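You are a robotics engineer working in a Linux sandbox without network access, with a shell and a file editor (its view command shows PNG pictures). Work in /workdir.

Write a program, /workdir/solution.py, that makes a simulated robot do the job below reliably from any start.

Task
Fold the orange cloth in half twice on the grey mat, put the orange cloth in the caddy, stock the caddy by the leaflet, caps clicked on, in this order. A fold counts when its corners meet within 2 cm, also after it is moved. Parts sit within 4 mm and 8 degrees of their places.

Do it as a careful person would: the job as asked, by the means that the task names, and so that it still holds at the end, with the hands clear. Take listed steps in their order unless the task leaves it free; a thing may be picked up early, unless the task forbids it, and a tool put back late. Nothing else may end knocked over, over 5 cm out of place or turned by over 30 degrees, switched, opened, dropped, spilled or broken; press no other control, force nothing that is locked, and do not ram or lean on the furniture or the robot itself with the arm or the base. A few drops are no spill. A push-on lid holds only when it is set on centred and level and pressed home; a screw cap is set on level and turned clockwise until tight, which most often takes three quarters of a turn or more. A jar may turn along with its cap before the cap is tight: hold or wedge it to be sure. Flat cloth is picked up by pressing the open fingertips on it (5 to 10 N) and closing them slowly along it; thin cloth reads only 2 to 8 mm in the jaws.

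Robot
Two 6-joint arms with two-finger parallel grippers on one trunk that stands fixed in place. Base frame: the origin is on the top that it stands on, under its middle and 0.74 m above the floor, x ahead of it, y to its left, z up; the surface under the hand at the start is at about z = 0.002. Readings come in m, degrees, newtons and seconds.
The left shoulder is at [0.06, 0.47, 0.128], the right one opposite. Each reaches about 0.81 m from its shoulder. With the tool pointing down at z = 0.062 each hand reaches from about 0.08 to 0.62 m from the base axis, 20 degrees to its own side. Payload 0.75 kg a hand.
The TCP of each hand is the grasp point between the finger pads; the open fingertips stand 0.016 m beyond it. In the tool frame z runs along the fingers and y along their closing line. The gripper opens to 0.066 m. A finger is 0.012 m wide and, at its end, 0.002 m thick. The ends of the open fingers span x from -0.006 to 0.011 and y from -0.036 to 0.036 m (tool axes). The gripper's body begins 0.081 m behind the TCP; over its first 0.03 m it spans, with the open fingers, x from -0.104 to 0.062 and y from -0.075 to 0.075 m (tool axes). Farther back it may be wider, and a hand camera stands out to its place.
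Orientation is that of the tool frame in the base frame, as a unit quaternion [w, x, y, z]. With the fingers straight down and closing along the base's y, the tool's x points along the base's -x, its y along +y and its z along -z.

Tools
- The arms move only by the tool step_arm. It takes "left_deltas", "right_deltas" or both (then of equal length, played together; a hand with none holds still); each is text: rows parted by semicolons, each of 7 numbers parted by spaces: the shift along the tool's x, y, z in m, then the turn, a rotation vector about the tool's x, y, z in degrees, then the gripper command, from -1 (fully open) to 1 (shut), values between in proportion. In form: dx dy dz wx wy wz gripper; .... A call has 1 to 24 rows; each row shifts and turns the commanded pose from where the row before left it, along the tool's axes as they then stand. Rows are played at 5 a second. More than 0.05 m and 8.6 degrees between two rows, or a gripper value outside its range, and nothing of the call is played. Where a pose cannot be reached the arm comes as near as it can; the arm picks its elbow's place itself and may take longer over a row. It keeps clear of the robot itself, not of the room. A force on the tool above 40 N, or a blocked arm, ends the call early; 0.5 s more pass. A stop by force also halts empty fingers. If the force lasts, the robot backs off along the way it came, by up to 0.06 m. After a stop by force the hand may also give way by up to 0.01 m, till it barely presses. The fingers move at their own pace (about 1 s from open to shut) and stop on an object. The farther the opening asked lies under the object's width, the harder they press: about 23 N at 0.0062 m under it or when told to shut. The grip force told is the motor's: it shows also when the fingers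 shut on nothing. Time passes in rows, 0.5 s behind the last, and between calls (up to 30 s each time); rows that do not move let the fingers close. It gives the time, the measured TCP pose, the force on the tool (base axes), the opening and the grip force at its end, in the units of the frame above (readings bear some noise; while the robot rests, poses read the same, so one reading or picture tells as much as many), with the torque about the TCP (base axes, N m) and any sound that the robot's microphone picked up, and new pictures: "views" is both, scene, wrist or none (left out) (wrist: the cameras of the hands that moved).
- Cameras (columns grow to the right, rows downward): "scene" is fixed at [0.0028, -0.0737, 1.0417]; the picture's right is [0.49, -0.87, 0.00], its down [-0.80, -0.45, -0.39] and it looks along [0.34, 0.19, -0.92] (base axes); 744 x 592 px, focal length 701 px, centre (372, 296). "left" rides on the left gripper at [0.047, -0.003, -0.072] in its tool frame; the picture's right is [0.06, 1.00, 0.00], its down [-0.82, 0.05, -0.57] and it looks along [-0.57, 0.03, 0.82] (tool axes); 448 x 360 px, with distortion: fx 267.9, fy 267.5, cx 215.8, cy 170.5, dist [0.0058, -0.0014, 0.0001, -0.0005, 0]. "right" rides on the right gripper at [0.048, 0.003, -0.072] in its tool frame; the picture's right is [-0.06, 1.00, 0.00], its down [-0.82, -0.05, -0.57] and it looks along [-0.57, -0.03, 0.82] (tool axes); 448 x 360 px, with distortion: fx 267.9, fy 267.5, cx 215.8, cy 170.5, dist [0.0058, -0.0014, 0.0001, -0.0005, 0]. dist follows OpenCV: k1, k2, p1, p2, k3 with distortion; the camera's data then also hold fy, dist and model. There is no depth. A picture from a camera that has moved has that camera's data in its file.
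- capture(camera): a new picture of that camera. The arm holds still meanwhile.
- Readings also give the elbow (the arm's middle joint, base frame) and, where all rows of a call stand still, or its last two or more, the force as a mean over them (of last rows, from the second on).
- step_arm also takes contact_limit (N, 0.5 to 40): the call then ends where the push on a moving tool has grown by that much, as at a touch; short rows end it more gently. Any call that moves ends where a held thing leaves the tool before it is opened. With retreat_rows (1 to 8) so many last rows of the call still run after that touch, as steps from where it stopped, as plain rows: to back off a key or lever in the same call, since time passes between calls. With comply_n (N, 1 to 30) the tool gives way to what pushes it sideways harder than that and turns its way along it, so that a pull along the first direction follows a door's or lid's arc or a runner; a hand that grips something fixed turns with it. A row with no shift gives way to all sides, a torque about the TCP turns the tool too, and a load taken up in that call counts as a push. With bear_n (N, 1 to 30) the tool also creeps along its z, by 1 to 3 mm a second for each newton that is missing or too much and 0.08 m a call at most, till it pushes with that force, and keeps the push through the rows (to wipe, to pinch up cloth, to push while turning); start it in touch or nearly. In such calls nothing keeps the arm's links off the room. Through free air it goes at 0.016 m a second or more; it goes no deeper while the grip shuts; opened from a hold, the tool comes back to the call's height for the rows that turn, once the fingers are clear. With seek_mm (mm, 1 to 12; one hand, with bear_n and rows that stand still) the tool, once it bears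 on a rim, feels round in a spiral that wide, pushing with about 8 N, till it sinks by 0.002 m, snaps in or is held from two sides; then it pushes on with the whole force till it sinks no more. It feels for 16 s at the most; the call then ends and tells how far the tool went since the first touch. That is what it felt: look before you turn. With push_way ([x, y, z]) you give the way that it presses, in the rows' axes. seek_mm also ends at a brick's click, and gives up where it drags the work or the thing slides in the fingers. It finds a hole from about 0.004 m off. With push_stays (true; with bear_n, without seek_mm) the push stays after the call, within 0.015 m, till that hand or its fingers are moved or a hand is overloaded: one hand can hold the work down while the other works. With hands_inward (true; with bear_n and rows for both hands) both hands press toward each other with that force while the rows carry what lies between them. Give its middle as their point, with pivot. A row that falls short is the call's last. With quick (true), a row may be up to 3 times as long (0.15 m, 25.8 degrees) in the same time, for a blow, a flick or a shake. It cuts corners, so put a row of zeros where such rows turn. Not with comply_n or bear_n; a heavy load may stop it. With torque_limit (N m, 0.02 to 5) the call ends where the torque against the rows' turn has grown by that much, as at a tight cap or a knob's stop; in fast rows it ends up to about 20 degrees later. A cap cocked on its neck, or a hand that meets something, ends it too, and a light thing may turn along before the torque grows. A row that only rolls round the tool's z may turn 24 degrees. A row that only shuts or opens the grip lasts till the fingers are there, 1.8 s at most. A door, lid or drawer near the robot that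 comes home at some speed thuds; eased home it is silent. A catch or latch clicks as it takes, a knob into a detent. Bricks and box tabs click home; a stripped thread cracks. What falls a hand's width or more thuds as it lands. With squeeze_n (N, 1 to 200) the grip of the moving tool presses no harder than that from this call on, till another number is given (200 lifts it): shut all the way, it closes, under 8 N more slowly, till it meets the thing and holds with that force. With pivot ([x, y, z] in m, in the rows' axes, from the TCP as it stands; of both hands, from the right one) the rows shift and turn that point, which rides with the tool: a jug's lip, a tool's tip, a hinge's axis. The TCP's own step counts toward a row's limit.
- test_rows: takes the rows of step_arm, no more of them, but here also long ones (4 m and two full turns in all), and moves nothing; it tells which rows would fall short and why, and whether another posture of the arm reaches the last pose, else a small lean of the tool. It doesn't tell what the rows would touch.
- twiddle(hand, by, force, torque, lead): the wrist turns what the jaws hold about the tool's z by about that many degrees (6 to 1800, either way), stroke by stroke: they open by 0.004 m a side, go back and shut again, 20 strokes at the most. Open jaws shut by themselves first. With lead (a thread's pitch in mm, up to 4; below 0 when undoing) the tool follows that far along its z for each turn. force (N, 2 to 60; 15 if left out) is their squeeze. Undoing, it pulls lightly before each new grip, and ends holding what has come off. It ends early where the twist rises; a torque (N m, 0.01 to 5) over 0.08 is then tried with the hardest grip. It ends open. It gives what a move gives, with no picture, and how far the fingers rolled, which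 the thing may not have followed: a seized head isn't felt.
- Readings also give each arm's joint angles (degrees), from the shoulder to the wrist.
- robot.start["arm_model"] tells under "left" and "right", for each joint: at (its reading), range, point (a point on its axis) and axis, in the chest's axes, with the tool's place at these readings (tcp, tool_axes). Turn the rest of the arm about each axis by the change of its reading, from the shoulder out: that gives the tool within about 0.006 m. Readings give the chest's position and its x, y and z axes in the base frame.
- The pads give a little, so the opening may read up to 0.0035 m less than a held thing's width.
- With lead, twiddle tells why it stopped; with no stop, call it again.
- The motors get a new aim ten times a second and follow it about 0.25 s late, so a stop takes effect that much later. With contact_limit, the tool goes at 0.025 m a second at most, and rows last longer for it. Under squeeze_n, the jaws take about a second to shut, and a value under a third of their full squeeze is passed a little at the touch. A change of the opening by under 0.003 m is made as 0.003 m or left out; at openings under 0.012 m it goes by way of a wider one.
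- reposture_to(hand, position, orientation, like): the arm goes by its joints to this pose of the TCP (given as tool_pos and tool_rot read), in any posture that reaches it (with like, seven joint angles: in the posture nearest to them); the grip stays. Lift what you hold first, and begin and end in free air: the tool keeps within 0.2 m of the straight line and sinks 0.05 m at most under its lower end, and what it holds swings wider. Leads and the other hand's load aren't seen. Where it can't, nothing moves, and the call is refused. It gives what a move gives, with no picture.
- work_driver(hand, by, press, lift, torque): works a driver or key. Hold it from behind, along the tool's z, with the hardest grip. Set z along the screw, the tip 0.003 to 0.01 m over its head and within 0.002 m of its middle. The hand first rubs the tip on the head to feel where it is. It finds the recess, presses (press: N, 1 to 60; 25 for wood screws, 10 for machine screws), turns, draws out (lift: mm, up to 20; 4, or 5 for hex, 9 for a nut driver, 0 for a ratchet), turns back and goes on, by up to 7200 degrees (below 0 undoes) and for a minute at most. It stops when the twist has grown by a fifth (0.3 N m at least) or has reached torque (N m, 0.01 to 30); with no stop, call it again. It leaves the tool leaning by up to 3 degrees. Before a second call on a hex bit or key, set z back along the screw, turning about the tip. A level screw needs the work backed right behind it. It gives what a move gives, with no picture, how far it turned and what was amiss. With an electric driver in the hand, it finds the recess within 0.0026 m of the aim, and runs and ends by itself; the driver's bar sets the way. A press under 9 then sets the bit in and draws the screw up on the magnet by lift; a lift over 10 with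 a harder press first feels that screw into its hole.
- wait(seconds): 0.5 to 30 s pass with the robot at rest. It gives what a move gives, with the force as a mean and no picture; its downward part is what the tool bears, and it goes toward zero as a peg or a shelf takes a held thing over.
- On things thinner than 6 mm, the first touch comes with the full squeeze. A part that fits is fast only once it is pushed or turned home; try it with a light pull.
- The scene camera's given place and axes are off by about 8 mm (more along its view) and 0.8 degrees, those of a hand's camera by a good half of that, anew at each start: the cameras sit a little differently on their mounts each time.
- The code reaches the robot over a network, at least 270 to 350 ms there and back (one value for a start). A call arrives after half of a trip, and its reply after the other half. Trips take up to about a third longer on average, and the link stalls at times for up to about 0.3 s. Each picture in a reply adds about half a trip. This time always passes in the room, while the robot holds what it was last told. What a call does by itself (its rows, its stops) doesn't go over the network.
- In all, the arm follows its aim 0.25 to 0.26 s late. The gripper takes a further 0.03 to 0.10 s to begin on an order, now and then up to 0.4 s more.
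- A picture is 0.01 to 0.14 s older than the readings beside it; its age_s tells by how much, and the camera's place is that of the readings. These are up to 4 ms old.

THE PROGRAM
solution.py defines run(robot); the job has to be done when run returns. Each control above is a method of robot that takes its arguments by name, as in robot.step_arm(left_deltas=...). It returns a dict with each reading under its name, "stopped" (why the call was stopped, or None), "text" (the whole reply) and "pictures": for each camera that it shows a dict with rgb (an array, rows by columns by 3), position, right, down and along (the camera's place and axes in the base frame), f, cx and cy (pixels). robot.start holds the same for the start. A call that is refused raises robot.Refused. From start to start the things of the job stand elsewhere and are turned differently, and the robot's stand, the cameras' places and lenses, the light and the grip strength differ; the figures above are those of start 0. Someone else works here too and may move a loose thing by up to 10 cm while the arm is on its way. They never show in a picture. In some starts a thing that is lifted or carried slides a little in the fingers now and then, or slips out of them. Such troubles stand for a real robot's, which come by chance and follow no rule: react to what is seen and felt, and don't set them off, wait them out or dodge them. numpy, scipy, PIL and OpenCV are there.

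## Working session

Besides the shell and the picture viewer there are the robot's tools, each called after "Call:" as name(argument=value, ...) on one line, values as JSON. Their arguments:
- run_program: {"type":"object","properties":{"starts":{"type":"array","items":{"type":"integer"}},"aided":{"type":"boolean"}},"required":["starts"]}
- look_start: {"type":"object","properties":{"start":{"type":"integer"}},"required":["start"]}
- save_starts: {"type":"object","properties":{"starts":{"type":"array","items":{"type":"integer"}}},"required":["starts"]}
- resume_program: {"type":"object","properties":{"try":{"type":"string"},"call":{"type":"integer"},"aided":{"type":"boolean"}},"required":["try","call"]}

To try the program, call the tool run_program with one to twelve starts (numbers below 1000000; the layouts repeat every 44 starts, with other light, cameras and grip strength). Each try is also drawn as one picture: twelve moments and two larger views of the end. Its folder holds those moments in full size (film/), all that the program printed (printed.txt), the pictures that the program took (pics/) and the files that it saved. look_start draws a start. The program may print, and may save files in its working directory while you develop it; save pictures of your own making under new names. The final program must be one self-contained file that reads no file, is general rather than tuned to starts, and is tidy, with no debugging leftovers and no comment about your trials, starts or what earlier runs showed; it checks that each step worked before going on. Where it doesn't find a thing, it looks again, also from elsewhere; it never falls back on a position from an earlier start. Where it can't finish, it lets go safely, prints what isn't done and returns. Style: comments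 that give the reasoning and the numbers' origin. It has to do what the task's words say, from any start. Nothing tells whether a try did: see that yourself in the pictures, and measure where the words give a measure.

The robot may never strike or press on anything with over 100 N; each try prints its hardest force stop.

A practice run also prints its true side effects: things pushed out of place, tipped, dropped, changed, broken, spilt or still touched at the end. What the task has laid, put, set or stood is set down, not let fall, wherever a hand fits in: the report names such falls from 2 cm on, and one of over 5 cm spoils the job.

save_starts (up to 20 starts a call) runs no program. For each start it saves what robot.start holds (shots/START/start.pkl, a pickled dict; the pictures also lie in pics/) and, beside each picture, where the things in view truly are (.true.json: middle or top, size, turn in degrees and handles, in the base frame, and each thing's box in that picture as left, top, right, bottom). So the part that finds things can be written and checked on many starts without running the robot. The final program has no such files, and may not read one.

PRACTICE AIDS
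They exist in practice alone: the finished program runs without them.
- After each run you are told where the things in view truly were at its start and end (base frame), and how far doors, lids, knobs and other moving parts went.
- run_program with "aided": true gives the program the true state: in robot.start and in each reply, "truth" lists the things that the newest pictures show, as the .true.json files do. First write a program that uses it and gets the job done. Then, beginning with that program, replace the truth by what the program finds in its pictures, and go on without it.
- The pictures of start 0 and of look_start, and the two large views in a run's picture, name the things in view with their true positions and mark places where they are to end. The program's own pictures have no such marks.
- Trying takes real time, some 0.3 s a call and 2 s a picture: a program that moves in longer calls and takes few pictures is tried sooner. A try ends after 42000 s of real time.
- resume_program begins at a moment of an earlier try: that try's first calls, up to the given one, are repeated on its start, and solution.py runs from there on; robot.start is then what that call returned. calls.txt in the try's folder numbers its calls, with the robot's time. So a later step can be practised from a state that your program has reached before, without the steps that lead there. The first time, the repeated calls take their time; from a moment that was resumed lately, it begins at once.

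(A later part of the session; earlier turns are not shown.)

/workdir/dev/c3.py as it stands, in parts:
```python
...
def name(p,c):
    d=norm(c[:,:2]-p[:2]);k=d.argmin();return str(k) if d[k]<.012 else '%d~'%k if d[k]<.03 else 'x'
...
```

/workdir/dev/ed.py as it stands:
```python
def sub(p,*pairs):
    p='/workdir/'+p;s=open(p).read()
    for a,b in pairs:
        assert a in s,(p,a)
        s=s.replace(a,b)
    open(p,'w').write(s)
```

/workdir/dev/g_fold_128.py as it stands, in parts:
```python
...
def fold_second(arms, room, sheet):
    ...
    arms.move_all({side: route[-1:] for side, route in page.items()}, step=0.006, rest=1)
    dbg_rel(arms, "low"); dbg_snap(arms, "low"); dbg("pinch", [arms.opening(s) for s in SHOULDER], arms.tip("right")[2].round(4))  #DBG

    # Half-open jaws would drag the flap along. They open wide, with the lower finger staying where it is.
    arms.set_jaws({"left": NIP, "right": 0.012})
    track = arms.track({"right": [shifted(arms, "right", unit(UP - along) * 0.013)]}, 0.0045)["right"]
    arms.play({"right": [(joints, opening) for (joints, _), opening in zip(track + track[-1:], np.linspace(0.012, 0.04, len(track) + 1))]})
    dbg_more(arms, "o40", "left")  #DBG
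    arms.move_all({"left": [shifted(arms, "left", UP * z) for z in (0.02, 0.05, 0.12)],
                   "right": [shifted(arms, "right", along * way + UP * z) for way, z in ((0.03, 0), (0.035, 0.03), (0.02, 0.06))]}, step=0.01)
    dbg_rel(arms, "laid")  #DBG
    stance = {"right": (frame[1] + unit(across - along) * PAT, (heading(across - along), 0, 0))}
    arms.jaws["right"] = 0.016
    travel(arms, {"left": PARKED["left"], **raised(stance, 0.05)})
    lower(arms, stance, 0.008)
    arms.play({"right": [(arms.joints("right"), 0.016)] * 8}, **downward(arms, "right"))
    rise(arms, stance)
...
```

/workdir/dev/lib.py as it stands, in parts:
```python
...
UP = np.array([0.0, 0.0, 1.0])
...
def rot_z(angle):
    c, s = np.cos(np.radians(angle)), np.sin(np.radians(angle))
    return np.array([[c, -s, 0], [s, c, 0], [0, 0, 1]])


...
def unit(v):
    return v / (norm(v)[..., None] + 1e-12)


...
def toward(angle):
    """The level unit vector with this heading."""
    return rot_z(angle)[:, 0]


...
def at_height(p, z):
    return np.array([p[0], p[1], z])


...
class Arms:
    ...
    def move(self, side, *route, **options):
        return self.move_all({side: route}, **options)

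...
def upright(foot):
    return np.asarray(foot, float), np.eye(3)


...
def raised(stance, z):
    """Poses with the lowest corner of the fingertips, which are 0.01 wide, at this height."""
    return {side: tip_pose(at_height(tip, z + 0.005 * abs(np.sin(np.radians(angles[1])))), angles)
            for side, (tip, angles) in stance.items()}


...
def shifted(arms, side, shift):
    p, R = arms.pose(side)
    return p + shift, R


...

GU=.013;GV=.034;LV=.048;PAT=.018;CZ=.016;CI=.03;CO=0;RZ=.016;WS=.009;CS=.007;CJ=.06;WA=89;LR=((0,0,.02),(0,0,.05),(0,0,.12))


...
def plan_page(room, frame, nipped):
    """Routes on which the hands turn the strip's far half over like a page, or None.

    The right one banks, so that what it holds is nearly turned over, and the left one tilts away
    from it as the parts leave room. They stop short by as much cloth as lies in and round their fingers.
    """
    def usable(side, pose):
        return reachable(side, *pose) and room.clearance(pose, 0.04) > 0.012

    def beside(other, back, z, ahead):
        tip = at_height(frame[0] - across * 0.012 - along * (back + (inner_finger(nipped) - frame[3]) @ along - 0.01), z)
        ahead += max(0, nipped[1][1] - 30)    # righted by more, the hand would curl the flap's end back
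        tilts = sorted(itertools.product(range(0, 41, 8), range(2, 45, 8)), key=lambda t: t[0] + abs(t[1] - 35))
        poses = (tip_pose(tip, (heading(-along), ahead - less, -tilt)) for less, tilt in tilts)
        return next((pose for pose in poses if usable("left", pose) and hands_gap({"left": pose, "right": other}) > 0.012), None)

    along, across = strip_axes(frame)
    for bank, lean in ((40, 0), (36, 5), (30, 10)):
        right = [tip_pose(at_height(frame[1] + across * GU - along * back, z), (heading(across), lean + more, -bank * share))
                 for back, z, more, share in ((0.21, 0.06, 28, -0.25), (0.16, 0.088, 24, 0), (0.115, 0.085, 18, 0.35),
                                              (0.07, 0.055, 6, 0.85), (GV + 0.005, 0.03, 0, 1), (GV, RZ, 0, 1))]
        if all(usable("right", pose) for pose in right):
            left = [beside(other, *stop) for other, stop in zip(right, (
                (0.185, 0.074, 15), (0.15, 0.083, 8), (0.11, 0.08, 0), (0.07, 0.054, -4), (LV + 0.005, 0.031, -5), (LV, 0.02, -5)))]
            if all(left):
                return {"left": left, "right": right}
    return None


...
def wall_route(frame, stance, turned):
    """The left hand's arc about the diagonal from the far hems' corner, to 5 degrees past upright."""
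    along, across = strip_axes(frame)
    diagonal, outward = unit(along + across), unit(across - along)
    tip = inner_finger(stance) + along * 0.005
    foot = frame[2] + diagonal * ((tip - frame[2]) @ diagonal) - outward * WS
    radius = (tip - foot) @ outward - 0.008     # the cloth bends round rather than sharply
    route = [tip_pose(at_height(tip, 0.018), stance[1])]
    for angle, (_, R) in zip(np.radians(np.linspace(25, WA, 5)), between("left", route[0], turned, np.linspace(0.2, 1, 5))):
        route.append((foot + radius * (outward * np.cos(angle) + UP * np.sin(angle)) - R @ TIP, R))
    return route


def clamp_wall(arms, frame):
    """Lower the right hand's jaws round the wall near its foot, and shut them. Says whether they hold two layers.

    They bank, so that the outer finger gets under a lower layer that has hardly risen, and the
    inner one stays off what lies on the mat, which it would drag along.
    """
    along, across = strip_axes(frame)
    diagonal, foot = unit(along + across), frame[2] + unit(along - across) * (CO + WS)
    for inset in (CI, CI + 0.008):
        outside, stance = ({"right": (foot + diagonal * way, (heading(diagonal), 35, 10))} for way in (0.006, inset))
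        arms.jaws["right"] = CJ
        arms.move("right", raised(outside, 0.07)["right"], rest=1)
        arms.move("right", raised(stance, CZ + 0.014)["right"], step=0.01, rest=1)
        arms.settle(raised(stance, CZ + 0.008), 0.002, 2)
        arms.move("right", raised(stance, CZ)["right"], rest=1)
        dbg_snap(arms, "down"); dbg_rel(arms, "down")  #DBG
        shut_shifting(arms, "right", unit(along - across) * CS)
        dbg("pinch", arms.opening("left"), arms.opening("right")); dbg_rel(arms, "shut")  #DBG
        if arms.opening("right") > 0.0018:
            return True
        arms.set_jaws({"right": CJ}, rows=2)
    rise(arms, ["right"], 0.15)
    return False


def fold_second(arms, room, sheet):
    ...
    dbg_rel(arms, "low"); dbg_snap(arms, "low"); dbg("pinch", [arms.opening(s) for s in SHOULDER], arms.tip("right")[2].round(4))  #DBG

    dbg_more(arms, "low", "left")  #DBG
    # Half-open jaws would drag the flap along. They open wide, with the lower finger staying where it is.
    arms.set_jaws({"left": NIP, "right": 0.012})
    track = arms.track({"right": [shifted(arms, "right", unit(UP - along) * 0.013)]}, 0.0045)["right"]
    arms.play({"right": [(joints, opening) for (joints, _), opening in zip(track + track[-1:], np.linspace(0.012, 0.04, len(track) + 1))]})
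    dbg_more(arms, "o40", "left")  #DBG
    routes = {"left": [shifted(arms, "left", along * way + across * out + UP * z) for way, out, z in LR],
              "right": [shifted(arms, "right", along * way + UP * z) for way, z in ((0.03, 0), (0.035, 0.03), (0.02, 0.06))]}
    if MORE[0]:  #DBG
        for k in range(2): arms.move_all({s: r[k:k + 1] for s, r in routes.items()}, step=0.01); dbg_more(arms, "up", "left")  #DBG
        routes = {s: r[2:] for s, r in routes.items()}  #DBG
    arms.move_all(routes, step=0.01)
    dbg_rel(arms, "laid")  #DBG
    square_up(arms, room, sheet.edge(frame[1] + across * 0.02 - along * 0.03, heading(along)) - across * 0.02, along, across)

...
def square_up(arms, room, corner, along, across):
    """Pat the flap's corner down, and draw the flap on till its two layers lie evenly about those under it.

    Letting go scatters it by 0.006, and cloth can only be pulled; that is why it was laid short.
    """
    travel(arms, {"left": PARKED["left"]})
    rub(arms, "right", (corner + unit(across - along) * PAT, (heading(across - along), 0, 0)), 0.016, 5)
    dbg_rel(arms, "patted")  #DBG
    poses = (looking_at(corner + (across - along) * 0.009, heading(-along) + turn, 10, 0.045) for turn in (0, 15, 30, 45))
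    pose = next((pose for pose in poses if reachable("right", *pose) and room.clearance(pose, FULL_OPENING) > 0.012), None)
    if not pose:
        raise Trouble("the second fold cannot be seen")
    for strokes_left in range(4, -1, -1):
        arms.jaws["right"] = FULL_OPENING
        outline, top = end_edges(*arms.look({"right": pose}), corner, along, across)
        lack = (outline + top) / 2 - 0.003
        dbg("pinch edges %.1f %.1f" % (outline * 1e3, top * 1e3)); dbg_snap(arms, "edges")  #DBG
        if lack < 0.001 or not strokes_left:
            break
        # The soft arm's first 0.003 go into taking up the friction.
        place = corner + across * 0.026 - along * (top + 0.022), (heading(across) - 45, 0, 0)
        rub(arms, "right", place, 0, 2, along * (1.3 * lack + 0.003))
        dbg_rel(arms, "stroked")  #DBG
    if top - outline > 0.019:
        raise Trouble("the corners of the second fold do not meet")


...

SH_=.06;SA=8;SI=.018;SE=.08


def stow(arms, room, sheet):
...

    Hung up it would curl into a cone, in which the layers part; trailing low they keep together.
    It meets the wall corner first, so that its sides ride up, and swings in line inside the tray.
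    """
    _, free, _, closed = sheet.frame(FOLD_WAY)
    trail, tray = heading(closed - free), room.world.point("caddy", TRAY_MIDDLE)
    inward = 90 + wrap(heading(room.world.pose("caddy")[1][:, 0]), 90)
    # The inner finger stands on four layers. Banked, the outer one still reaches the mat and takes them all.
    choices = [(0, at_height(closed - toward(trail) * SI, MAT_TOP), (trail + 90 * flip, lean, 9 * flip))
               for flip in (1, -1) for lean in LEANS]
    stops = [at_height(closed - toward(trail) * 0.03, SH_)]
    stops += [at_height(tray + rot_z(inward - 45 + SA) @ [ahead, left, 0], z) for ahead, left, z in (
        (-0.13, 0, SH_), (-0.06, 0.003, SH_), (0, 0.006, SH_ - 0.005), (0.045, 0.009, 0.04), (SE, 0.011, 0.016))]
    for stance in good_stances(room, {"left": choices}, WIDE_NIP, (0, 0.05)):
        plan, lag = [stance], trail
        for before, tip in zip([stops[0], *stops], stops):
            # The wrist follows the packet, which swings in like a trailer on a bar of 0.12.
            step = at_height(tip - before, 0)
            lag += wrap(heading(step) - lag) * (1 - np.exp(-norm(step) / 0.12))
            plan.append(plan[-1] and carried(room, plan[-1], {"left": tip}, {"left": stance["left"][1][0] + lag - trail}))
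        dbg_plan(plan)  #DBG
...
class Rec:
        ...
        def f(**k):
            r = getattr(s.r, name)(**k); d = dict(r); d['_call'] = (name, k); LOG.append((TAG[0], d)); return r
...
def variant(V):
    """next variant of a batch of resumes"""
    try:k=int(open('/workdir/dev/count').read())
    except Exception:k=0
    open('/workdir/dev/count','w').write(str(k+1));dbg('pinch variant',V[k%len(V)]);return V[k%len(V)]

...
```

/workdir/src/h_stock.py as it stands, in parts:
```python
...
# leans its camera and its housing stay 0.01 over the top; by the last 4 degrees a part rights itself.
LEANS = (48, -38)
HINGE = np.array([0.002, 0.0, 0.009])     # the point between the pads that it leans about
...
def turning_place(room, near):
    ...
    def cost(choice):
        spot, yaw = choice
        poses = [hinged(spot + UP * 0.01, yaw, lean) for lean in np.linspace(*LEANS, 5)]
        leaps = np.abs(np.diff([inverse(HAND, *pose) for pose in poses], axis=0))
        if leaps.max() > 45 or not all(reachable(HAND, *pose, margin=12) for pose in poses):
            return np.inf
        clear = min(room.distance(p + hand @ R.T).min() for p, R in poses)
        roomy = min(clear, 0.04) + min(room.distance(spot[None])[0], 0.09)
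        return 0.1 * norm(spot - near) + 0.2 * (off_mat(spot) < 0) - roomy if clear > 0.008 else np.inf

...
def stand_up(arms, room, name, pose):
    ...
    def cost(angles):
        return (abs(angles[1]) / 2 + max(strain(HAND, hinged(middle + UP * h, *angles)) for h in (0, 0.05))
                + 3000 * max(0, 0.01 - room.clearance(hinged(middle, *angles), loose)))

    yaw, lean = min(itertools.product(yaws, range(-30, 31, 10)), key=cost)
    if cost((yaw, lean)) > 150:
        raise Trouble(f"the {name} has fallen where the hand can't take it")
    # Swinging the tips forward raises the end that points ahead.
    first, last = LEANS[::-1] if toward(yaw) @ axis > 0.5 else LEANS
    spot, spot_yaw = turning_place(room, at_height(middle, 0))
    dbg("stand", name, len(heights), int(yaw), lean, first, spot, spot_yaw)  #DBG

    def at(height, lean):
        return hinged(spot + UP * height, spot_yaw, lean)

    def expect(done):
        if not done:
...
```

```bash
cd /workdir; cat dev/ed.py; cat > /tmp/e1.py <<'EOF'
import sys; sys.path.insert(0,'/workdir/dev')
from ed import sub
sub('/workdir/src/h_stock.py',
 ("LEANS = (48, -38)","TURN_LEANS = (48, -38)"),
 ("np.linspace(*LEANS, 5)","np.linspace(*TURN_LEANS, 5)"),
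 ("first, last = LEANS[::-1] if toward(yaw) @ axis > 0.5 else LEANS","first, last = TURN_LEANS[::-1] if toward(yaw) @ axis > 0.5 else TURN_LEANS"))
sub('/workdir/src/g_fold.py',
 ("GU=.013;GV=.034;LV=.048;PAT=.018;CZ=.016;CI=.03;CO=0;RZ=.016;WS=.009;CS=.007;CJ=.06;WA=89;LR=((0,0,.02),(0,0,.05),(0,0,.12))\n",
  "# The hands stop short of the near end by as much cloth as lies in and round their fingers.\n"
  "SHORT = {\"left\": 0.048, \"right\": 0.034}\n"
  "WALL_INSET = 0.009      # the wall's foot lies inside the diagonal by about the radius of its bend\n"
  "CLAMP = 0.06            # jaws wide enough to come down on both sides of a wall that sags\n"
  "CLAMP_Z = 0.016         # low enough to catch the lower layer, and clear of the two that stay on the mat\n"),
 ("""    from it as the parts leave room. They stop short by as much cloth as lies in and round their fingers.""",
  """    from it as the parts leave room. The stops follow an arc whose radius is half the strip's length."""),
 ("frame[1] + across * GU - along * back","frame[1] + across * 0.013 - along * back"),
 ("(0.07, 0.055, 6, 0.85), (GV + 0.005, 0.03, 0, 1), (GV, RZ, 0, 1))]",
  "(0.07, 0.055, 6, 0.85), (SHORT[\"right\"] + 0.005, 0.03, 0, 1),\n                                              (SHORT[\"right\"], 0.016, 0, 1))]"),
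 ("(0.185, 0.074, 15), (0.15, 0.083, 8), (0.11, 0.08, 0), (0.07, 0.054, -4), (LV + 0.005, 0.031, -5), (LV, 0.02, -5)))]",
  "(0.185, 0.074, 15), (0.15, 0.083, 8), (0.11, 0.08, 0), (0.07, 0.054, -4),\n                (SHORT[\"left\"] + 0.005, 0.031, -5), (SHORT[\"left\"], 0.02, -5)))]"),
 ("from the far hems' corner, to 5 degrees past upright.","from the far hems' corner, till the cloth stands upright."),
 ("- outward * WS","- outward * WALL_INSET"),
 ("np.linspace(25, WA, 5)","np.linspace(25, 89, 5)"),
 ("unit(along - across) * (CO + WS)","unit(along - across) * WALL_INSET"),
 ("for inset in (CI, CI + 0.008):","for inset in (0.03, 0.038):     # farther along the diagonal, the wall is higher"),
 ("""        arms.jaws["right"] = CJ
        arms.move("right", raised(outside""","""        arms.jaws["right"] = CLAMP
        arms.move("right", raised(outside"""),
 ("raised(stance, CZ + 0.014)","raised(stance, CLAMP_Z + 0.014)"),
 ("raised(stance, CZ + 0.008)","raised(stance, CLAMP_Z + 0.008)"),
 ("raised(stance, CZ)","raised(stance, CLAMP_Z)"),
 ("unit(along - across) * CS)","unit(along - across) * 0.007)"),
 ('{"right": CJ}','{"right": CLAMP}'),
 ('arms.jaws["right"] = CJ','arms.jaws["right"] = CLAMP'),
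 ('[shifted(arms, "left", along * way + across * out + UP * z) for way, out, z in LR]','[shifted(arms, "left", UP * z) for z in (0.02, 0.05, 0.12)]'),
 ("unit(across - along) * PAT","unit(across - along) * 0.018"),
 ("SH_=.06;SA=8;SI=.018;SE=.08\n","DRAW_Z = 0.06       # the corner is drawn this high: over the tray's wall, with the rest still trailing\n"),
 ("toward(trail) * SI,","toward(trail) * 0.018,"),
 ("toward(trail) * 0.03, SH_)]","toward(trail) * 0.03, DRAW_Z)]"),
 ("""    stops += [at_height(tray + rot_z(inward - 45 + SA) @ [ahead, left, 0], z) for ahead, left, z in (
        (-0.13, 0, SH_), (-0.06, 0.003, SH_), (0, 0.006, SH_ - 0.005), (0.045, 0.009, 0.04), (SE, 0.011, 0.016))]""",
  """    # The path crosses the tray 8 degrees past its diagonal, as the packet lags, and ends in its far corner.
    stops += [at_height(tray + rot_z(inward - 37) @ [ahead, left, 0], z) for ahead, left, z in (
        (-0.13, 0, DRAW_Z), (-0.06, 0.003, DRAW_Z), (0, 0.006, 0.055), (0.045, 0.009, 0.04), (0.08, 0.011, 0.016))]"""),
)
EOF
cp -r src dev/src_144; python /tmp/e1.py; python dev/build.py lib; grep -nE "\b(GU|GV|LV|PAT|CZ|CI|CO|RZ|WS|CS|CJ|WA|LR|SH_|SA|SI|SE)\b" dev/lib.py | head
cat > dev/dups.py <<'EOF'
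import ast,re,collections,subprocess,glob
parts=[open(f).read() for f in sorted(glob.glob('/workdir/src/*.py'))]
src='\n'.join(l for l in '\n\n'.join(parts).split('\n') if not l.rstrip().endswith('#DBG'))
t=ast.parse(src); names=collections.Counter()
for n in t.body:
    if isinstance(n,(ast.FunctionDef,ast.ClassDef)): names[n.name]+=1
    elif isinstance(n,ast.Assign):
        for tg in n.targets:
            for m in ast.walk(tg):
                if isinstance(m,ast.Name): names[m.id]+=1
    elif isinstance(n,(ast.Import,ast.ImportFrom)):
        for a in n.names: names[a.asname or a.name]+=1
print('dups',[k for k,v in names.items() if v>1])
loads=collections.Counter(m.id for m in ast.walk(t) if isinstance(m,ast.Name) and isinstance(m.ctx,ast.Load))
attrs=collections.Counter(m.attr for m in ast.walk(t) if isinstance(m,ast.Attribute) and isinstance(m.ctx,ast.Load))
print('unused',[k for k in names if not loads[k]])
for c in t.body:
    if isinstance(c,ast.ClassDef):
        print(c.name,'unused methods',[f.name for f in c.body if isinstance(f,ast.FunctionDef) and not f.name.startswith('__') and not attrs[f.name]])
import builtins
stores=set(m.id for m in ast.walk(t) if isinstance(m,ast.Name) and isinstance(m.ctx,ast.Store))|set(names)|set(a.arg for m in ast.walk(t) if isinstance(m,ast.arguments) for a in m.args+m.kwonlyargs+[x for x in (m.vararg,m.kwarg) if x])|set(m.name for m in ast.walk(t) if isinstance(m,(ast.FunctionDef,ast.ExceptHandler)))
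print('undefined',[k for k in loads if k not in stores and not hasattr(builtins,k)])
h=ast.parse(open('/workdir/dev/hook.py').read())
hn=[n.name for n in h.body if isinstance(n,(ast.FunctionDef,ast.ClassDef))]+[m.id for n in h.body if isinstance(n,ast.Assign) for tg in n.targets for m in ast.walk(tg) if isinstance(m,ast.Name)]
print('hook clash',[k for k in hn if k in names])
print('lines',src.count('\n'),'long',sum(len(l)>140 for l in src.split('\n')))
EOF
python dev/dups.py
```

```text
def sub(p,*pairs):
    p='/workdir/'+p;s=open(p).read()
    for a,b in pairs:
        assert a in s,(p,a)
        s=s.replace(a,b)
    open(p,'w').write(s)
1865:GU=.013;GV=.034;LV=.048;PAT=.018;CZ=.016;CI=.03;CO=0;RZ=.016;WS=.009;CS=.007;CJ=.06;WA=89;LR=((0,0,.02),(0,0,.05),(0,0,.12))
1898:        right = [tip_pose(at_height(frame[1] + across * GU - along * back, z), (heading(across), lean + more, -bank * share))
1900:                                              (0.07, 0.055, 6, 0.85), (GV + 0.005, 0.03, 0, 1), (GV, RZ, 0, 1))]
1903:                (0.185, 0.074, 15), (0.15, 0.083, 8), (0.11, 0.08, 0), (0.07, 0.054, -4), (LV + 0.005, 0.031, -5), (LV, 0.02, -5)))]
1926:    foot = frame[2] + diagonal * ((tip - frame[2]) @ diagonal) - outward * WS
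1929:    for angle, (_, R) in zip(np.radians(np.linspace(25, WA, 5)), between("left", route[0], turned, np.linspace(0.2, 1, 5))):
1941:    diagonal, foot = unit(along + across), frame[2] + unit(along - across) * (CO + WS)
1942:    for inset in (CI, CI + 0.008):
1944:        arms.jaws["right"] = CJ
1946:        arms.move("right", raised(stance, CZ + 0.014)["right"], step=0.01, rest=1)
dups ['LEANS']
unused []
Trouble unused methods []
Edges unused methods []
View unused methods []
World unused methods []
Map unused methods []
Arms unused methods []
Room unused methods []
Part unused methods []
Sheet unused methods []
Mishap unused methods []
Load unused methods []
undefined []
hook clash []
lines 2600 long 1Traceback (most recent call last):
  File "/tmp/e1.py", line 3, in <module>
    sub('/workdir/src/h_stock.py',
    ~~~^^^^^^^^^^^^^^^^^^^^^^^^^^^
     ("LEANS = (48, -38)","TURN_LEANS = (48, -38)"),
     ^^^^^^^^^^^^^^^^^^^^^^^^^^^^^^^^^^^^^^^^^^^^^^^
     ("np.linspace(*LEANS, 5)","np.linspace(*TURN_LEANS, 5)"),
     ^^^^^^^^^^^^^^^^^^^^^^^^^^^^^^^^^^^^^^^^^^^^^^^^^^^^^^^^^
     ("first, last = LEANS[::-1] if toward(yaw) @ axis > 0.5 else LEANS","first, last = TURN_LEANS[::-1] if toward(yaw) @ axis > 0.5 else TURN_LEANS"))
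     ^^^^^^^^^^^^^^^^^^^^^^^^^^^^^^^^^^^^^^^^^^^^^^^^^^^^^^^^^^^^^^^^^^^^^^^^^^^^^^^^^^^^^^^^^^^^^^^^^^^^^^^^^^^^^^^^^^^^^^^^^^^^^^^^^^^^^^^^^^^^^^^^^^
  File "/workdir/dev/ed.py", line 2, in sub
    p='/workdir/'+p;s=open(p).read()
                      ~~~~^^^
FileNotFoundError: [Errno 2] No such file or directory: '/workdir//workdir/src/h_stock.py'
```

```bash
cd /workdir; cat src/c_arm.py src/d_room.py
```

```text
# ---------------------------------------------------------------------------------------------
# Moving the arms
# ---------------------------------------------------------------------------------------------

ROWS_PER_CALL = 24
ROW_TURN = 6.0      # of the 8.6 degrees that a row may turn; the rest is room for the trailing
TRAVEL = 0.03       # m a row (0.15 m/s) in free air
GIVE = 0.2          # degrees that a joint's reading lags for each N m, measured against the table
SAFE_Z = 0.19       # the fingertips then clear the tallest part, 0.118, with a cap in them


def trailing(side, joints, way):
    """How far each joint's command lies ahead of its reading; way (-1 to 1) is how it last turned.

    Measured in free air: the friction has a fixed part and one that grows with the load, and the
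    shoulder also droops under the load.
    """
    load = gravity_torque(side, joints)
    friction = np.array([0.12, 0.15, 0.1, 0.12, 0.12, 0.12]) + np.array([0, 0.1, 0.07, 0, 0, 0]) * np.abs(load)
    return way * friction - np.array([0, 0.17, 0, 0, 0, 0]) * load


class Arms:
    """Both arms, addressed in true poses.

    Rows are steps from the last command, which is never told. It is taken to lie ahead of the
    joint readings by the trailing, so each move also makes up for what the one before fell short.
    """

    def __init__(self, robot, world):
        self.robot, self.world, self.reply = robot, world, robot.start
        self.way = {side: np.zeros(6) for side in SHOULDER}
        self.snaps = 0      # heard so far
        self.lead = {}      # of a command that was left beyond something firm
        self.jaws = {side: self.opening(side) for side in SHOULDER}

    def joints(self, side):
        return inverse(side, *read_pose(self.reply, side))

    def pose(self, side):
        return self.world.tool_pose(side, self.joints(side))

    def tip(self, side):
        p, R = self.pose(side)
        return p + R @ TIP

    def opening(self, side):
        return self.reply[side + "_opening"]

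    def told(self, side):
        """The joint readings that the last command would give in free air."""
        return self.joints(side) + self.lead.get(side, 0)

    def play(self, tracks, look=False, tied=False, **options):
        """Run equally long tracks of (joint readings, opening), one per hand, as rows.

        Says whether they ran to their end. What hands fall short that are tied to something is
        not made up for: that would wind the soft arms up, and they would spring when let go.
        """
        steps = [self.steps(side, track) for side, track in tracks.items()]
        rows = []
        for together in zip(*steps):    # a step that is too long for one row is split
            parts = 1 + int(max(max(norm(shift) / 0.049, norm(turn) / 8.5) for shift, turn, _ in together))
            rows += [[" ".join(f"{v:.6f}" for v in (*shift @ rot(turn * k / parts) / parts, *turn / parts, grip))
                      for shift, turn, grip in together] for k in range(parts)]
        for first in range(0, len(rows), ROWS_PER_CALL):
            lines = zip(*rows[first:first + ROWS_PER_CALL])
            last = first + ROWS_PER_CALL >= len(rows)
            self.reply = self.robot.step_arm(**{side + "_deltas": "; ".join(own) for side, own in zip(tracks, lines)},
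                                             views="wrist" if look and last else "none", **options)
            self.snaps += "snap" in self.reply["text"]
            dbg_move(self, {s: t[first:first + ROWS_PER_CALL] or t for s, t in tracks.items()}, options)  #DBG
            if self.reply["stopped"] or "out of reach" in self.reply["text"]:
                return False
        if tied:
            self.lead.update({side: track[-1][0] - self.joints(side) for side, track in tracks.items()})
        return True

    def steps(self, side, track):
        """(shift, turn, gripper command) from each command of the track to the next."""
        before, steps = self.told(side), []
        self.lead.pop(side, None)
        p0, R0 = forward(side, before + trailing(side, before, self.way[side]))[:2]
        for joints, self.jaws[side] in track:
            # A joint that is asked for a tenth of a degree or more counts as turning that way.
            self.way[side] = np.clip(self.way[side] + 20 * (joints - before), -1, 1)
            p, R = forward(side, joints + trailing(side, joints, self.way[side]))[:2]
            steps.append((R0.T @ (p - p0), rotvec(R0.T @ R), np.clip(1 - 2 * self.jaws[side] / FULL_OPENING, -1, 1)))
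            before, p0, R0 = joints, p, R
        return steps

    def track(self, routes, step):
        """Tracks along routes of poses; the hands pass their n-th poses at the same time."""
        tracks = {side: [] for side in routes}
        here = {side: self.world.tool_pose(side, self.told(side)) for side in routes}
        *_, last = legs = list(zip(*routes.values()))
        for leg in legs:
            count = 0 if leg is not last else 1
            for side, end in zip(routes, leg):
                swing, roll = swing_and_roll(side, here[side], end)
                count = max(count, norm(end[0] - here[side][0]) / step, np.hypot(norm(swing), roll) / ROW_TURN)
            count = int(np.ceil(count - 1e-3))
            for side, end in zip(routes, leg):
                poses = between(side, here[side], end, np.linspace(0, 1, count + 1)[1:])
                tracks[side] += [(self.world.joints_for(side, pose), self.jaws[side]) for pose in poses]
                here[side] = end
        return tracks

    def move_all(self, routes, step=TRAVEL, rest=0, look=False, **options):
        tracks = self.track(routes, step)
        # A picture is up to 0.14 s older than its readings, so the hand rests a row before it.
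        rest = max(rest, int(look))
        return self.play({side: t + t[-1:] * rest for side, t in tracks.items()}, look, **options)

    def move(self, side, *route, **options):
        return self.move_all({side: route}, **options)

    def set_jaws(self, openings, rows=1, look=False, **options):
        tracks = {side: [(self.joints(side), o)
                         for o in np.linspace(self.jaws[side], opening, rows + 1)[1:]]
                  for side, opening in openings.items()}
        return self.play(tracks, look, **options)

    def settle(self, poses, within=0.001, tries=3):
        """Move again till the fingertips lie this close to where the poses put them."""
        for _ in range(tries):
            off = {side: [pose] for side, pose in poses.items()
                   if norm(self.tip(side) - pose[0] - pose[1] @ TIP) > within}
            if off:
                self.move_all(off, rest=1)

    def push(self, side, pose, force=0.0, rows=4):
        """Go to a pose that may be blocked, and press down on it with this force.

        Each joint is led by its own share of the load. A command that merely lies lower would
        tilt the soft arm and drag the work sideways.
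        """
        start, end = self.told(side), self.world.joints_for(side, pose)
        end = end - GIVE * force * jacobian(side, end)[2]
        track = [(joints, self.jaws[side]) for joints in np.linspace(start, end, rows + 1)[1:]]
        self.play({side: track + track[-1:]}, tied=True)

    def view(self, side):
        """The hand's picture at the end of the last move, or a new one."""
        if side not in self.reply.get("pictures", {}):
            self.reply = {**self.reply, "pictures": self.robot.capture(camera=side)["pictures"]}
        return View(self.reply, side, self.world)

    def look(self, poses):
        self.move_all({side: [pose] for side, pose in poses.items()}, look=True)
        return [self.view(side) for side in poses]


# ---------------------------------------------------------------------------------------------
# The first look round
# ---------------------------------------------------------------------------------------------

def survey_pose(x, y, yaw):
    return np.array([x, y, 0.27]), tool_rot(yaw, -12)


# Places over the table from which the cameras cover all that the hands can reach. The fingers hide
# the lower corners of a picture, so the views overlap and turn.
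SURVEY = [{"left": survey_pose(*left), "right": survey_pose(*right)} for left, right in (
    ((0.33, 0.42, 0), (0.27, -0.16, 10)), ((0.30, 0.24, 0), (0.25, -0.30, 40)),
    ((0.33, 0.20, -50), (0.36, -0.34, 90)), ((0.27, 0.32, -110), (0.20, -0.22, -10)),
    ((0.30, 0.42, -150), (0.40, -0.26, 130)), ((0.42, 0.36, -120), (0.30, -0.22, 60)))]
ELSEWHERE = [survey_pose(*place) for place in (
    (0.26, 0.50, 20), (0.40, 0.46, -60), (0.38, 0.24, 60), (0.28, 0.16, 40), (0.22, 0.14, -60),
    (0.26, 0.10, -140), (0.16, 0.24, -150), (0.24, 0.30, 170))]
PARKED = {"left": (np.array([0.30, 0.36, 0.27]), tool_rot(-20)),
          "right": (np.array([0.28, -0.44, 0.27]), tool_rot(20))}


def check_poses(side, target, turns, leans, height):
    """Reachable poses that look at the target from several sides."""
    outward = heading(target - SHOULDER[side])
    poses = [looking_at(target, outward + turn, lean, height) for turn, lean in zip(turns, leans)]
    return [pose for pose in poses if reachable(side, *pose) and pose[0][0] < 0.45]


def survey(arms):
    """Find the mat and the caddy, and calibrate both arms on them. Gives the views."""
    world = arms.world
    arms.set_jaws({side: FULL_OPENING for side in SHOULDER})
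    views = [view for poses in SURVEY for view in arms.look(poses)]
    for side in SHOULDER:
        own = [view for view in views if view.side == side]
        world.mounts[side] = (np.mean([v.given_mount[0] for v in own], 0),
                              Rotation.from_matrix([v.given_mount[1] for v in own]).mean().as_matrix())
        world.learn_cast(own)
    world.adjust(views, ("fingers",), WIDE)

    for thing, find, sides in (("mat", find_mat, ("right", "left")), ("caddy", find_caddy, ("left",))):
        if not find(world, [view for view in views if view.side in sides]):
            views += [view for pose in ELSEWHERE for view in arms.look({"left": pose, "right": PARKED["right"]})]
            if not find(world, [view for view in views if view.side in sides]):
                raise Trouble(f"the {thing} was not found")
    world.adjust(views, ("mat", "caddy"), WIDE, keep=False)

    # Lower and leaning postures, like those of the work, pin the joints' zeros down.
    middle = world.pose("mat")[0]
    for offset, turns, leans in (((0.12, 0.1), (-25, 25), (25, 10)), ((-0.1, 0.1), (-70, 0, 70), (0, 20, 0)),
                                 ((0.1, -0.1), (-40, 40), (-15, 15))):
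        for pose in check_poses("right", middle + [*offset, 0], turns, leans, 0.16):
            views += arms.look({"right": pose})
    arms.move("right", PARKED["right"])
    for target, turns, leans in ((world.point("caddy", SOCKETS.mean(0)), (-100, -35, 35, 100), (0, -15, 0, 0)),
                                 (middle + [-0.05, 0.13, 0], (-20, 15), (15, 30)),
                                 (middle + [0.08, 0.08, 0], (0,), (35,))):
        for pose in check_poses("left", target, turns, leans, 0.18):
            views += arms.look({"left": pose})
    arms.move("left", PARKED["left"])
    world.adjust(views, ("mat", "caddy"), WIDE)
    return views
# ---------------------------------------------------------------------------------------------
# Keeping clear of things
# ---------------------------------------------------------------------------------------------


def box_points(low, high, spacing=0.014):
    ticks = [np.linspace(a, b, 2 + int((b - a) / spacing)) for a, b in zip(low, high)]
    grid = np.stack(np.meshgrid(*ticks), -1).reshape(-1, 3)
    return grid[((grid == low) | (grid == high)).any(1)]


def box_distance(points, low, high):
    beyond = np.maximum(low - points, points - high)
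    return norm(np.maximum(beyond, 0)) + np.minimum(beyond.max(-1), 0)


def post_distance(points, foot, radius, height):
    """Distance from an upright cylinder."""
    out, up = norm(points[..., :2] - foot[:2]) - radius, points[..., 2] - foot[2] - height
    return np.hypot(np.maximum(out, 0), np.maximum(up, 0)) + np.minimum(np.maximum(out, up), 0)


# Pictures show the gripper's body as a cross within its stated box: the fingers' rail, a housing
# on a stalk, the camera opposite it, and the wrist behind them (tool frame).
HAND_BOXES = np.array([[[-0.035, -0.075, -0.125], [0.035, 0.075, -0.081]],
                       [[-0.106, -0.027, -0.145], [-0.035, 0.027, -0.081]],
                       [[0.035, -0.013, -0.1], [0.064, 0.013, -0.065]],
                       [[-0.038, -0.038, -0.24], [0.038, 0.038, -0.125]]])
BODY_POINTS = np.vstack([box_points(*box) for box in HAND_BOXES])
FOREARM_RADIUS = 0.045
BENCH_END = 0.72    # to the left of the mat's middle, in pictures


def finger_points(opening):
    """Points round both fingers, which widen from their ends as finger_lines() tells."""
    back = np.linspace(0, 0.09, 16)[:, None, None]
    across, out = np.linspace(0, 1, 5)[:, None], np.linspace(0, 1, 3)
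    x = (0.0074 + 0.18 * back) * across + np.maximum(-0.0028 - 0.363 * back, -0.033) * (1 - across)
    y = opening / 2 + np.minimum(0.002 + 0.511 * back, 0.042) * out
    finger = np.stack(np.broadcast_arrays(x, y, TIP[2] - back), -1).reshape(-1, 3)
    return np.vstack([finger, finger * [1, -1, 1]])


def forearm_points(side, pose):
    elbow, wrist = forward(side, inverse(side, *pose))[2][2:4]
    return np.linspace(elbow, wrist, 9)


def hands_gap(poses):
    """The room between the two hands and their forearms."""
    gaps = []
    for side, other in itertools.permutations(poses):
        (p, R), (q, S) = poses[side], poses[other]
        for points, radius in ((p + BODY_POINTS[::2] @ R.T, 0), (forearm_points(side, (p, R)), FOREARM_RADIUS)):
            gaps += [box_distance((points - q) @ S, *box).min() - radius for box in HAND_BOXES]
    left, right = (forearm_points(side, poses[side]) for side in SHOULDER)
    return min(*gaps, norm(left[:, None] - right).min() - 2 * FOREARM_RADIUS)


class Room:
    """What stands on the table."""

    def __init__(self, world):
        self.world = world
        self.feet, self.stocked = {}, {}    # of the parts: on the table, and in the caddy's frame
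        self.misses = []                    # (part, place) of grasps that came to nothing

    def parts(self):
        return {**self.feet, **{name: self.world.point("caddy", own) for name, own in self.stocked.items()}}

    def trust(self, name, place):
        """What a likeness here is worth: shade can pass for a dark cap, so each miss halves it."""
        return 0.5 ** sum(other == name and norm((place - at)[:2]) < 0.015 for other, at in self.misses)

    def on_table(self, p):
        """Whether a part can stand here: on the bench, beside the caddy, short of the leaflet, within reach."""
        mat = self.world.pose("mat")[0]
        return (box_distance(self.world.own("caddy", p), BLOCK[0], TRAY[1]) > 0.003
                and -0.08 < p[0] < mat[0] + 0.21 and p[1] < mat[1] + BENCH_END
                and 0.09 < norm((p - SHOULDER["left"])[:2]) < 0.68 and norm(p[:2]) > 0.055)

    def distance(self, points, skip=()):
        # The leaflet leans back by 36 degrees from about the mat's far edge, on the caddy's side.
        mat = self.world.pose("mat")[0]
        leaflet = np.maximum((mat[0] + 0.168 - points[:, 0]) * 0.81 + points[:, 2] * 0.59,
                             mat[1] + 0.21 - points[:, 1])
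        # Past the bench's end lies another workplace, with things up to 0.15 high.
        neighbour = np.maximum(mat[1] + BENCH_END + 0.04 - points[:, 1], points[:, 2] - 0.155)
        found = [leaflet, neighbour, mat[0] + 0.36 - points[:, 0], post_distance(points, np.zeros(3), 0.045, 1)]
        found += [post_distance(points, shoulder, 0.075, 0.06) for shoulder in SHOULDER.values()]
        own = self.world.own("caddy", points)
        inside_tray = (TRAY_HALF - np.abs(own - TRAY_MIDDLE)[:, :2]).min(1)
        found += [box_distance(own, *BLOCK), np.maximum(box_distance(own, *TRAY), inside_tray)]
        for name, foot in self.parts().items():
            if name not in skip:
                found += [post_distance(points, foot, *post) for post in PARTS[name].posts]
        return np.min(found, 0)

    def clearance(self, pose, opening, skip=()):
        """The least room round the hand. The table counts only for what is not a finger."""
        p, R = pose
        body, fingers = p + BODY_POINTS @ R.T, p + finger_points(opening) @ R.T
        return min(body[:, 2].min(), self.distance(np.vstack([body, fingers]), skip).min())


def tip_pose(tip, angles):
    """The TCP pose that has the fingertips' end at this place; angles as tool_rot() takes them."""
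    R = tool_rot(*angles)
    return tip - R @ TIP, R


def strain(side, pose):
    """A cost, in the measure of degrees of tilt, that grows as the elbow straightens."""
    return 3 * max(0, 62 - inverse(side, *pose)[2]) if reachable(side, *pose) else np.inf


def wrist_roll(side, place):
    return inverse(side, *tip_pose(*place))[5]


def stances(room, side, choices, opening, rises=(0,), skip=(), most=30):
    """The usable ones among (cost, fingertip place, angles), best first, also when so much higher."""
    rated = [(cost + np.hypot(*angles[1:]) + max(strain(side, tip_pose(tip + UP * h, angles)) for h in rises),
              tip, angles) for cost, tip, angles in choices]
    usable = []
    for cost, tip, angles in sorted(rated, key=lambda choice: choice[0]):
        if cost == np.inf or len(usable) == most:
            break
        clear = min(room.clearance(tip_pose(tip + UP * h, angles), opening, skip) for h in rises)
        if clear > 0.008:
            usable.append((cost + 3000 * max(0, 0.022 - clear), tip, angles))
    return sorted(usable, key=lambda choice: choice[0])


def good_stances(room, choices, opening, rises=(0,)):
    """For one hand or two that leave each other room: {side: (fingertip place, angles)}, best first.

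    There is one for each way round that the wrists can be rolled.
    """
    each = [[(cost, place, wrist_roll(side, place) > 0)
             for cost, *place in stances(room, side, options, opening, rises, most=60)]
            for side, options in choices.items()]
    given = set()
    for together in sorted(itertools.product(*each), key=lambda pair: sum(choice[0] for choice in pair)):
        _, places, rolls = zip(*together)
        poses = {side: tip_pose(*place) for side, place in zip(choices, places)}
        if rolls not in given and (len(poses) == 1 or hands_gap(poses) > 0.02):
            given.add(rolls)
            yield dict(zip(choices, places))


def best_stance(room, choices, opening, rises=(0,)):
    return next(good_stances(room, choices, opening, rises), None)


def aloft(side, pose):
    """The pose lifted to the safe height, and drawn toward the shoulder if that overstretches the arm."""
    p, R = at_height(pose[0], max(pose[0][2], SAFE_Z)), pose[1]
    while inverse(side, p, R)[2] < 42:
        p = p + 0.005 * unit(at_height(SHOULDER[side] - p, 0))
    return p, R


def travel(arms, goals, look=False):
    """Up to the safe height, across and down. A hand that would be in the way is parked first."""
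    def routes(ends):
        return {side: [aloft(side, arms.pose(side)), aloft(side, end), end] for side, end in ends.items()}

    def roomy(ends):
        ways = {side: [arms.pose(side)] * 9 for side in SHOULDER}
        ways.update({side: between(side, *route[:2], np.linspace(0.2, 1, 8)) + route[2:]
                     for side, route in routes(ends).items()})
        return all(hands_gap(dict(zip(ways, poses))) > 0.015 for poses in zip(*ways.values()))

    if not roomy(goals):
        arms.move_all(routes(PARKED))
    return arms.move_all(routes(goals), look=look)
```

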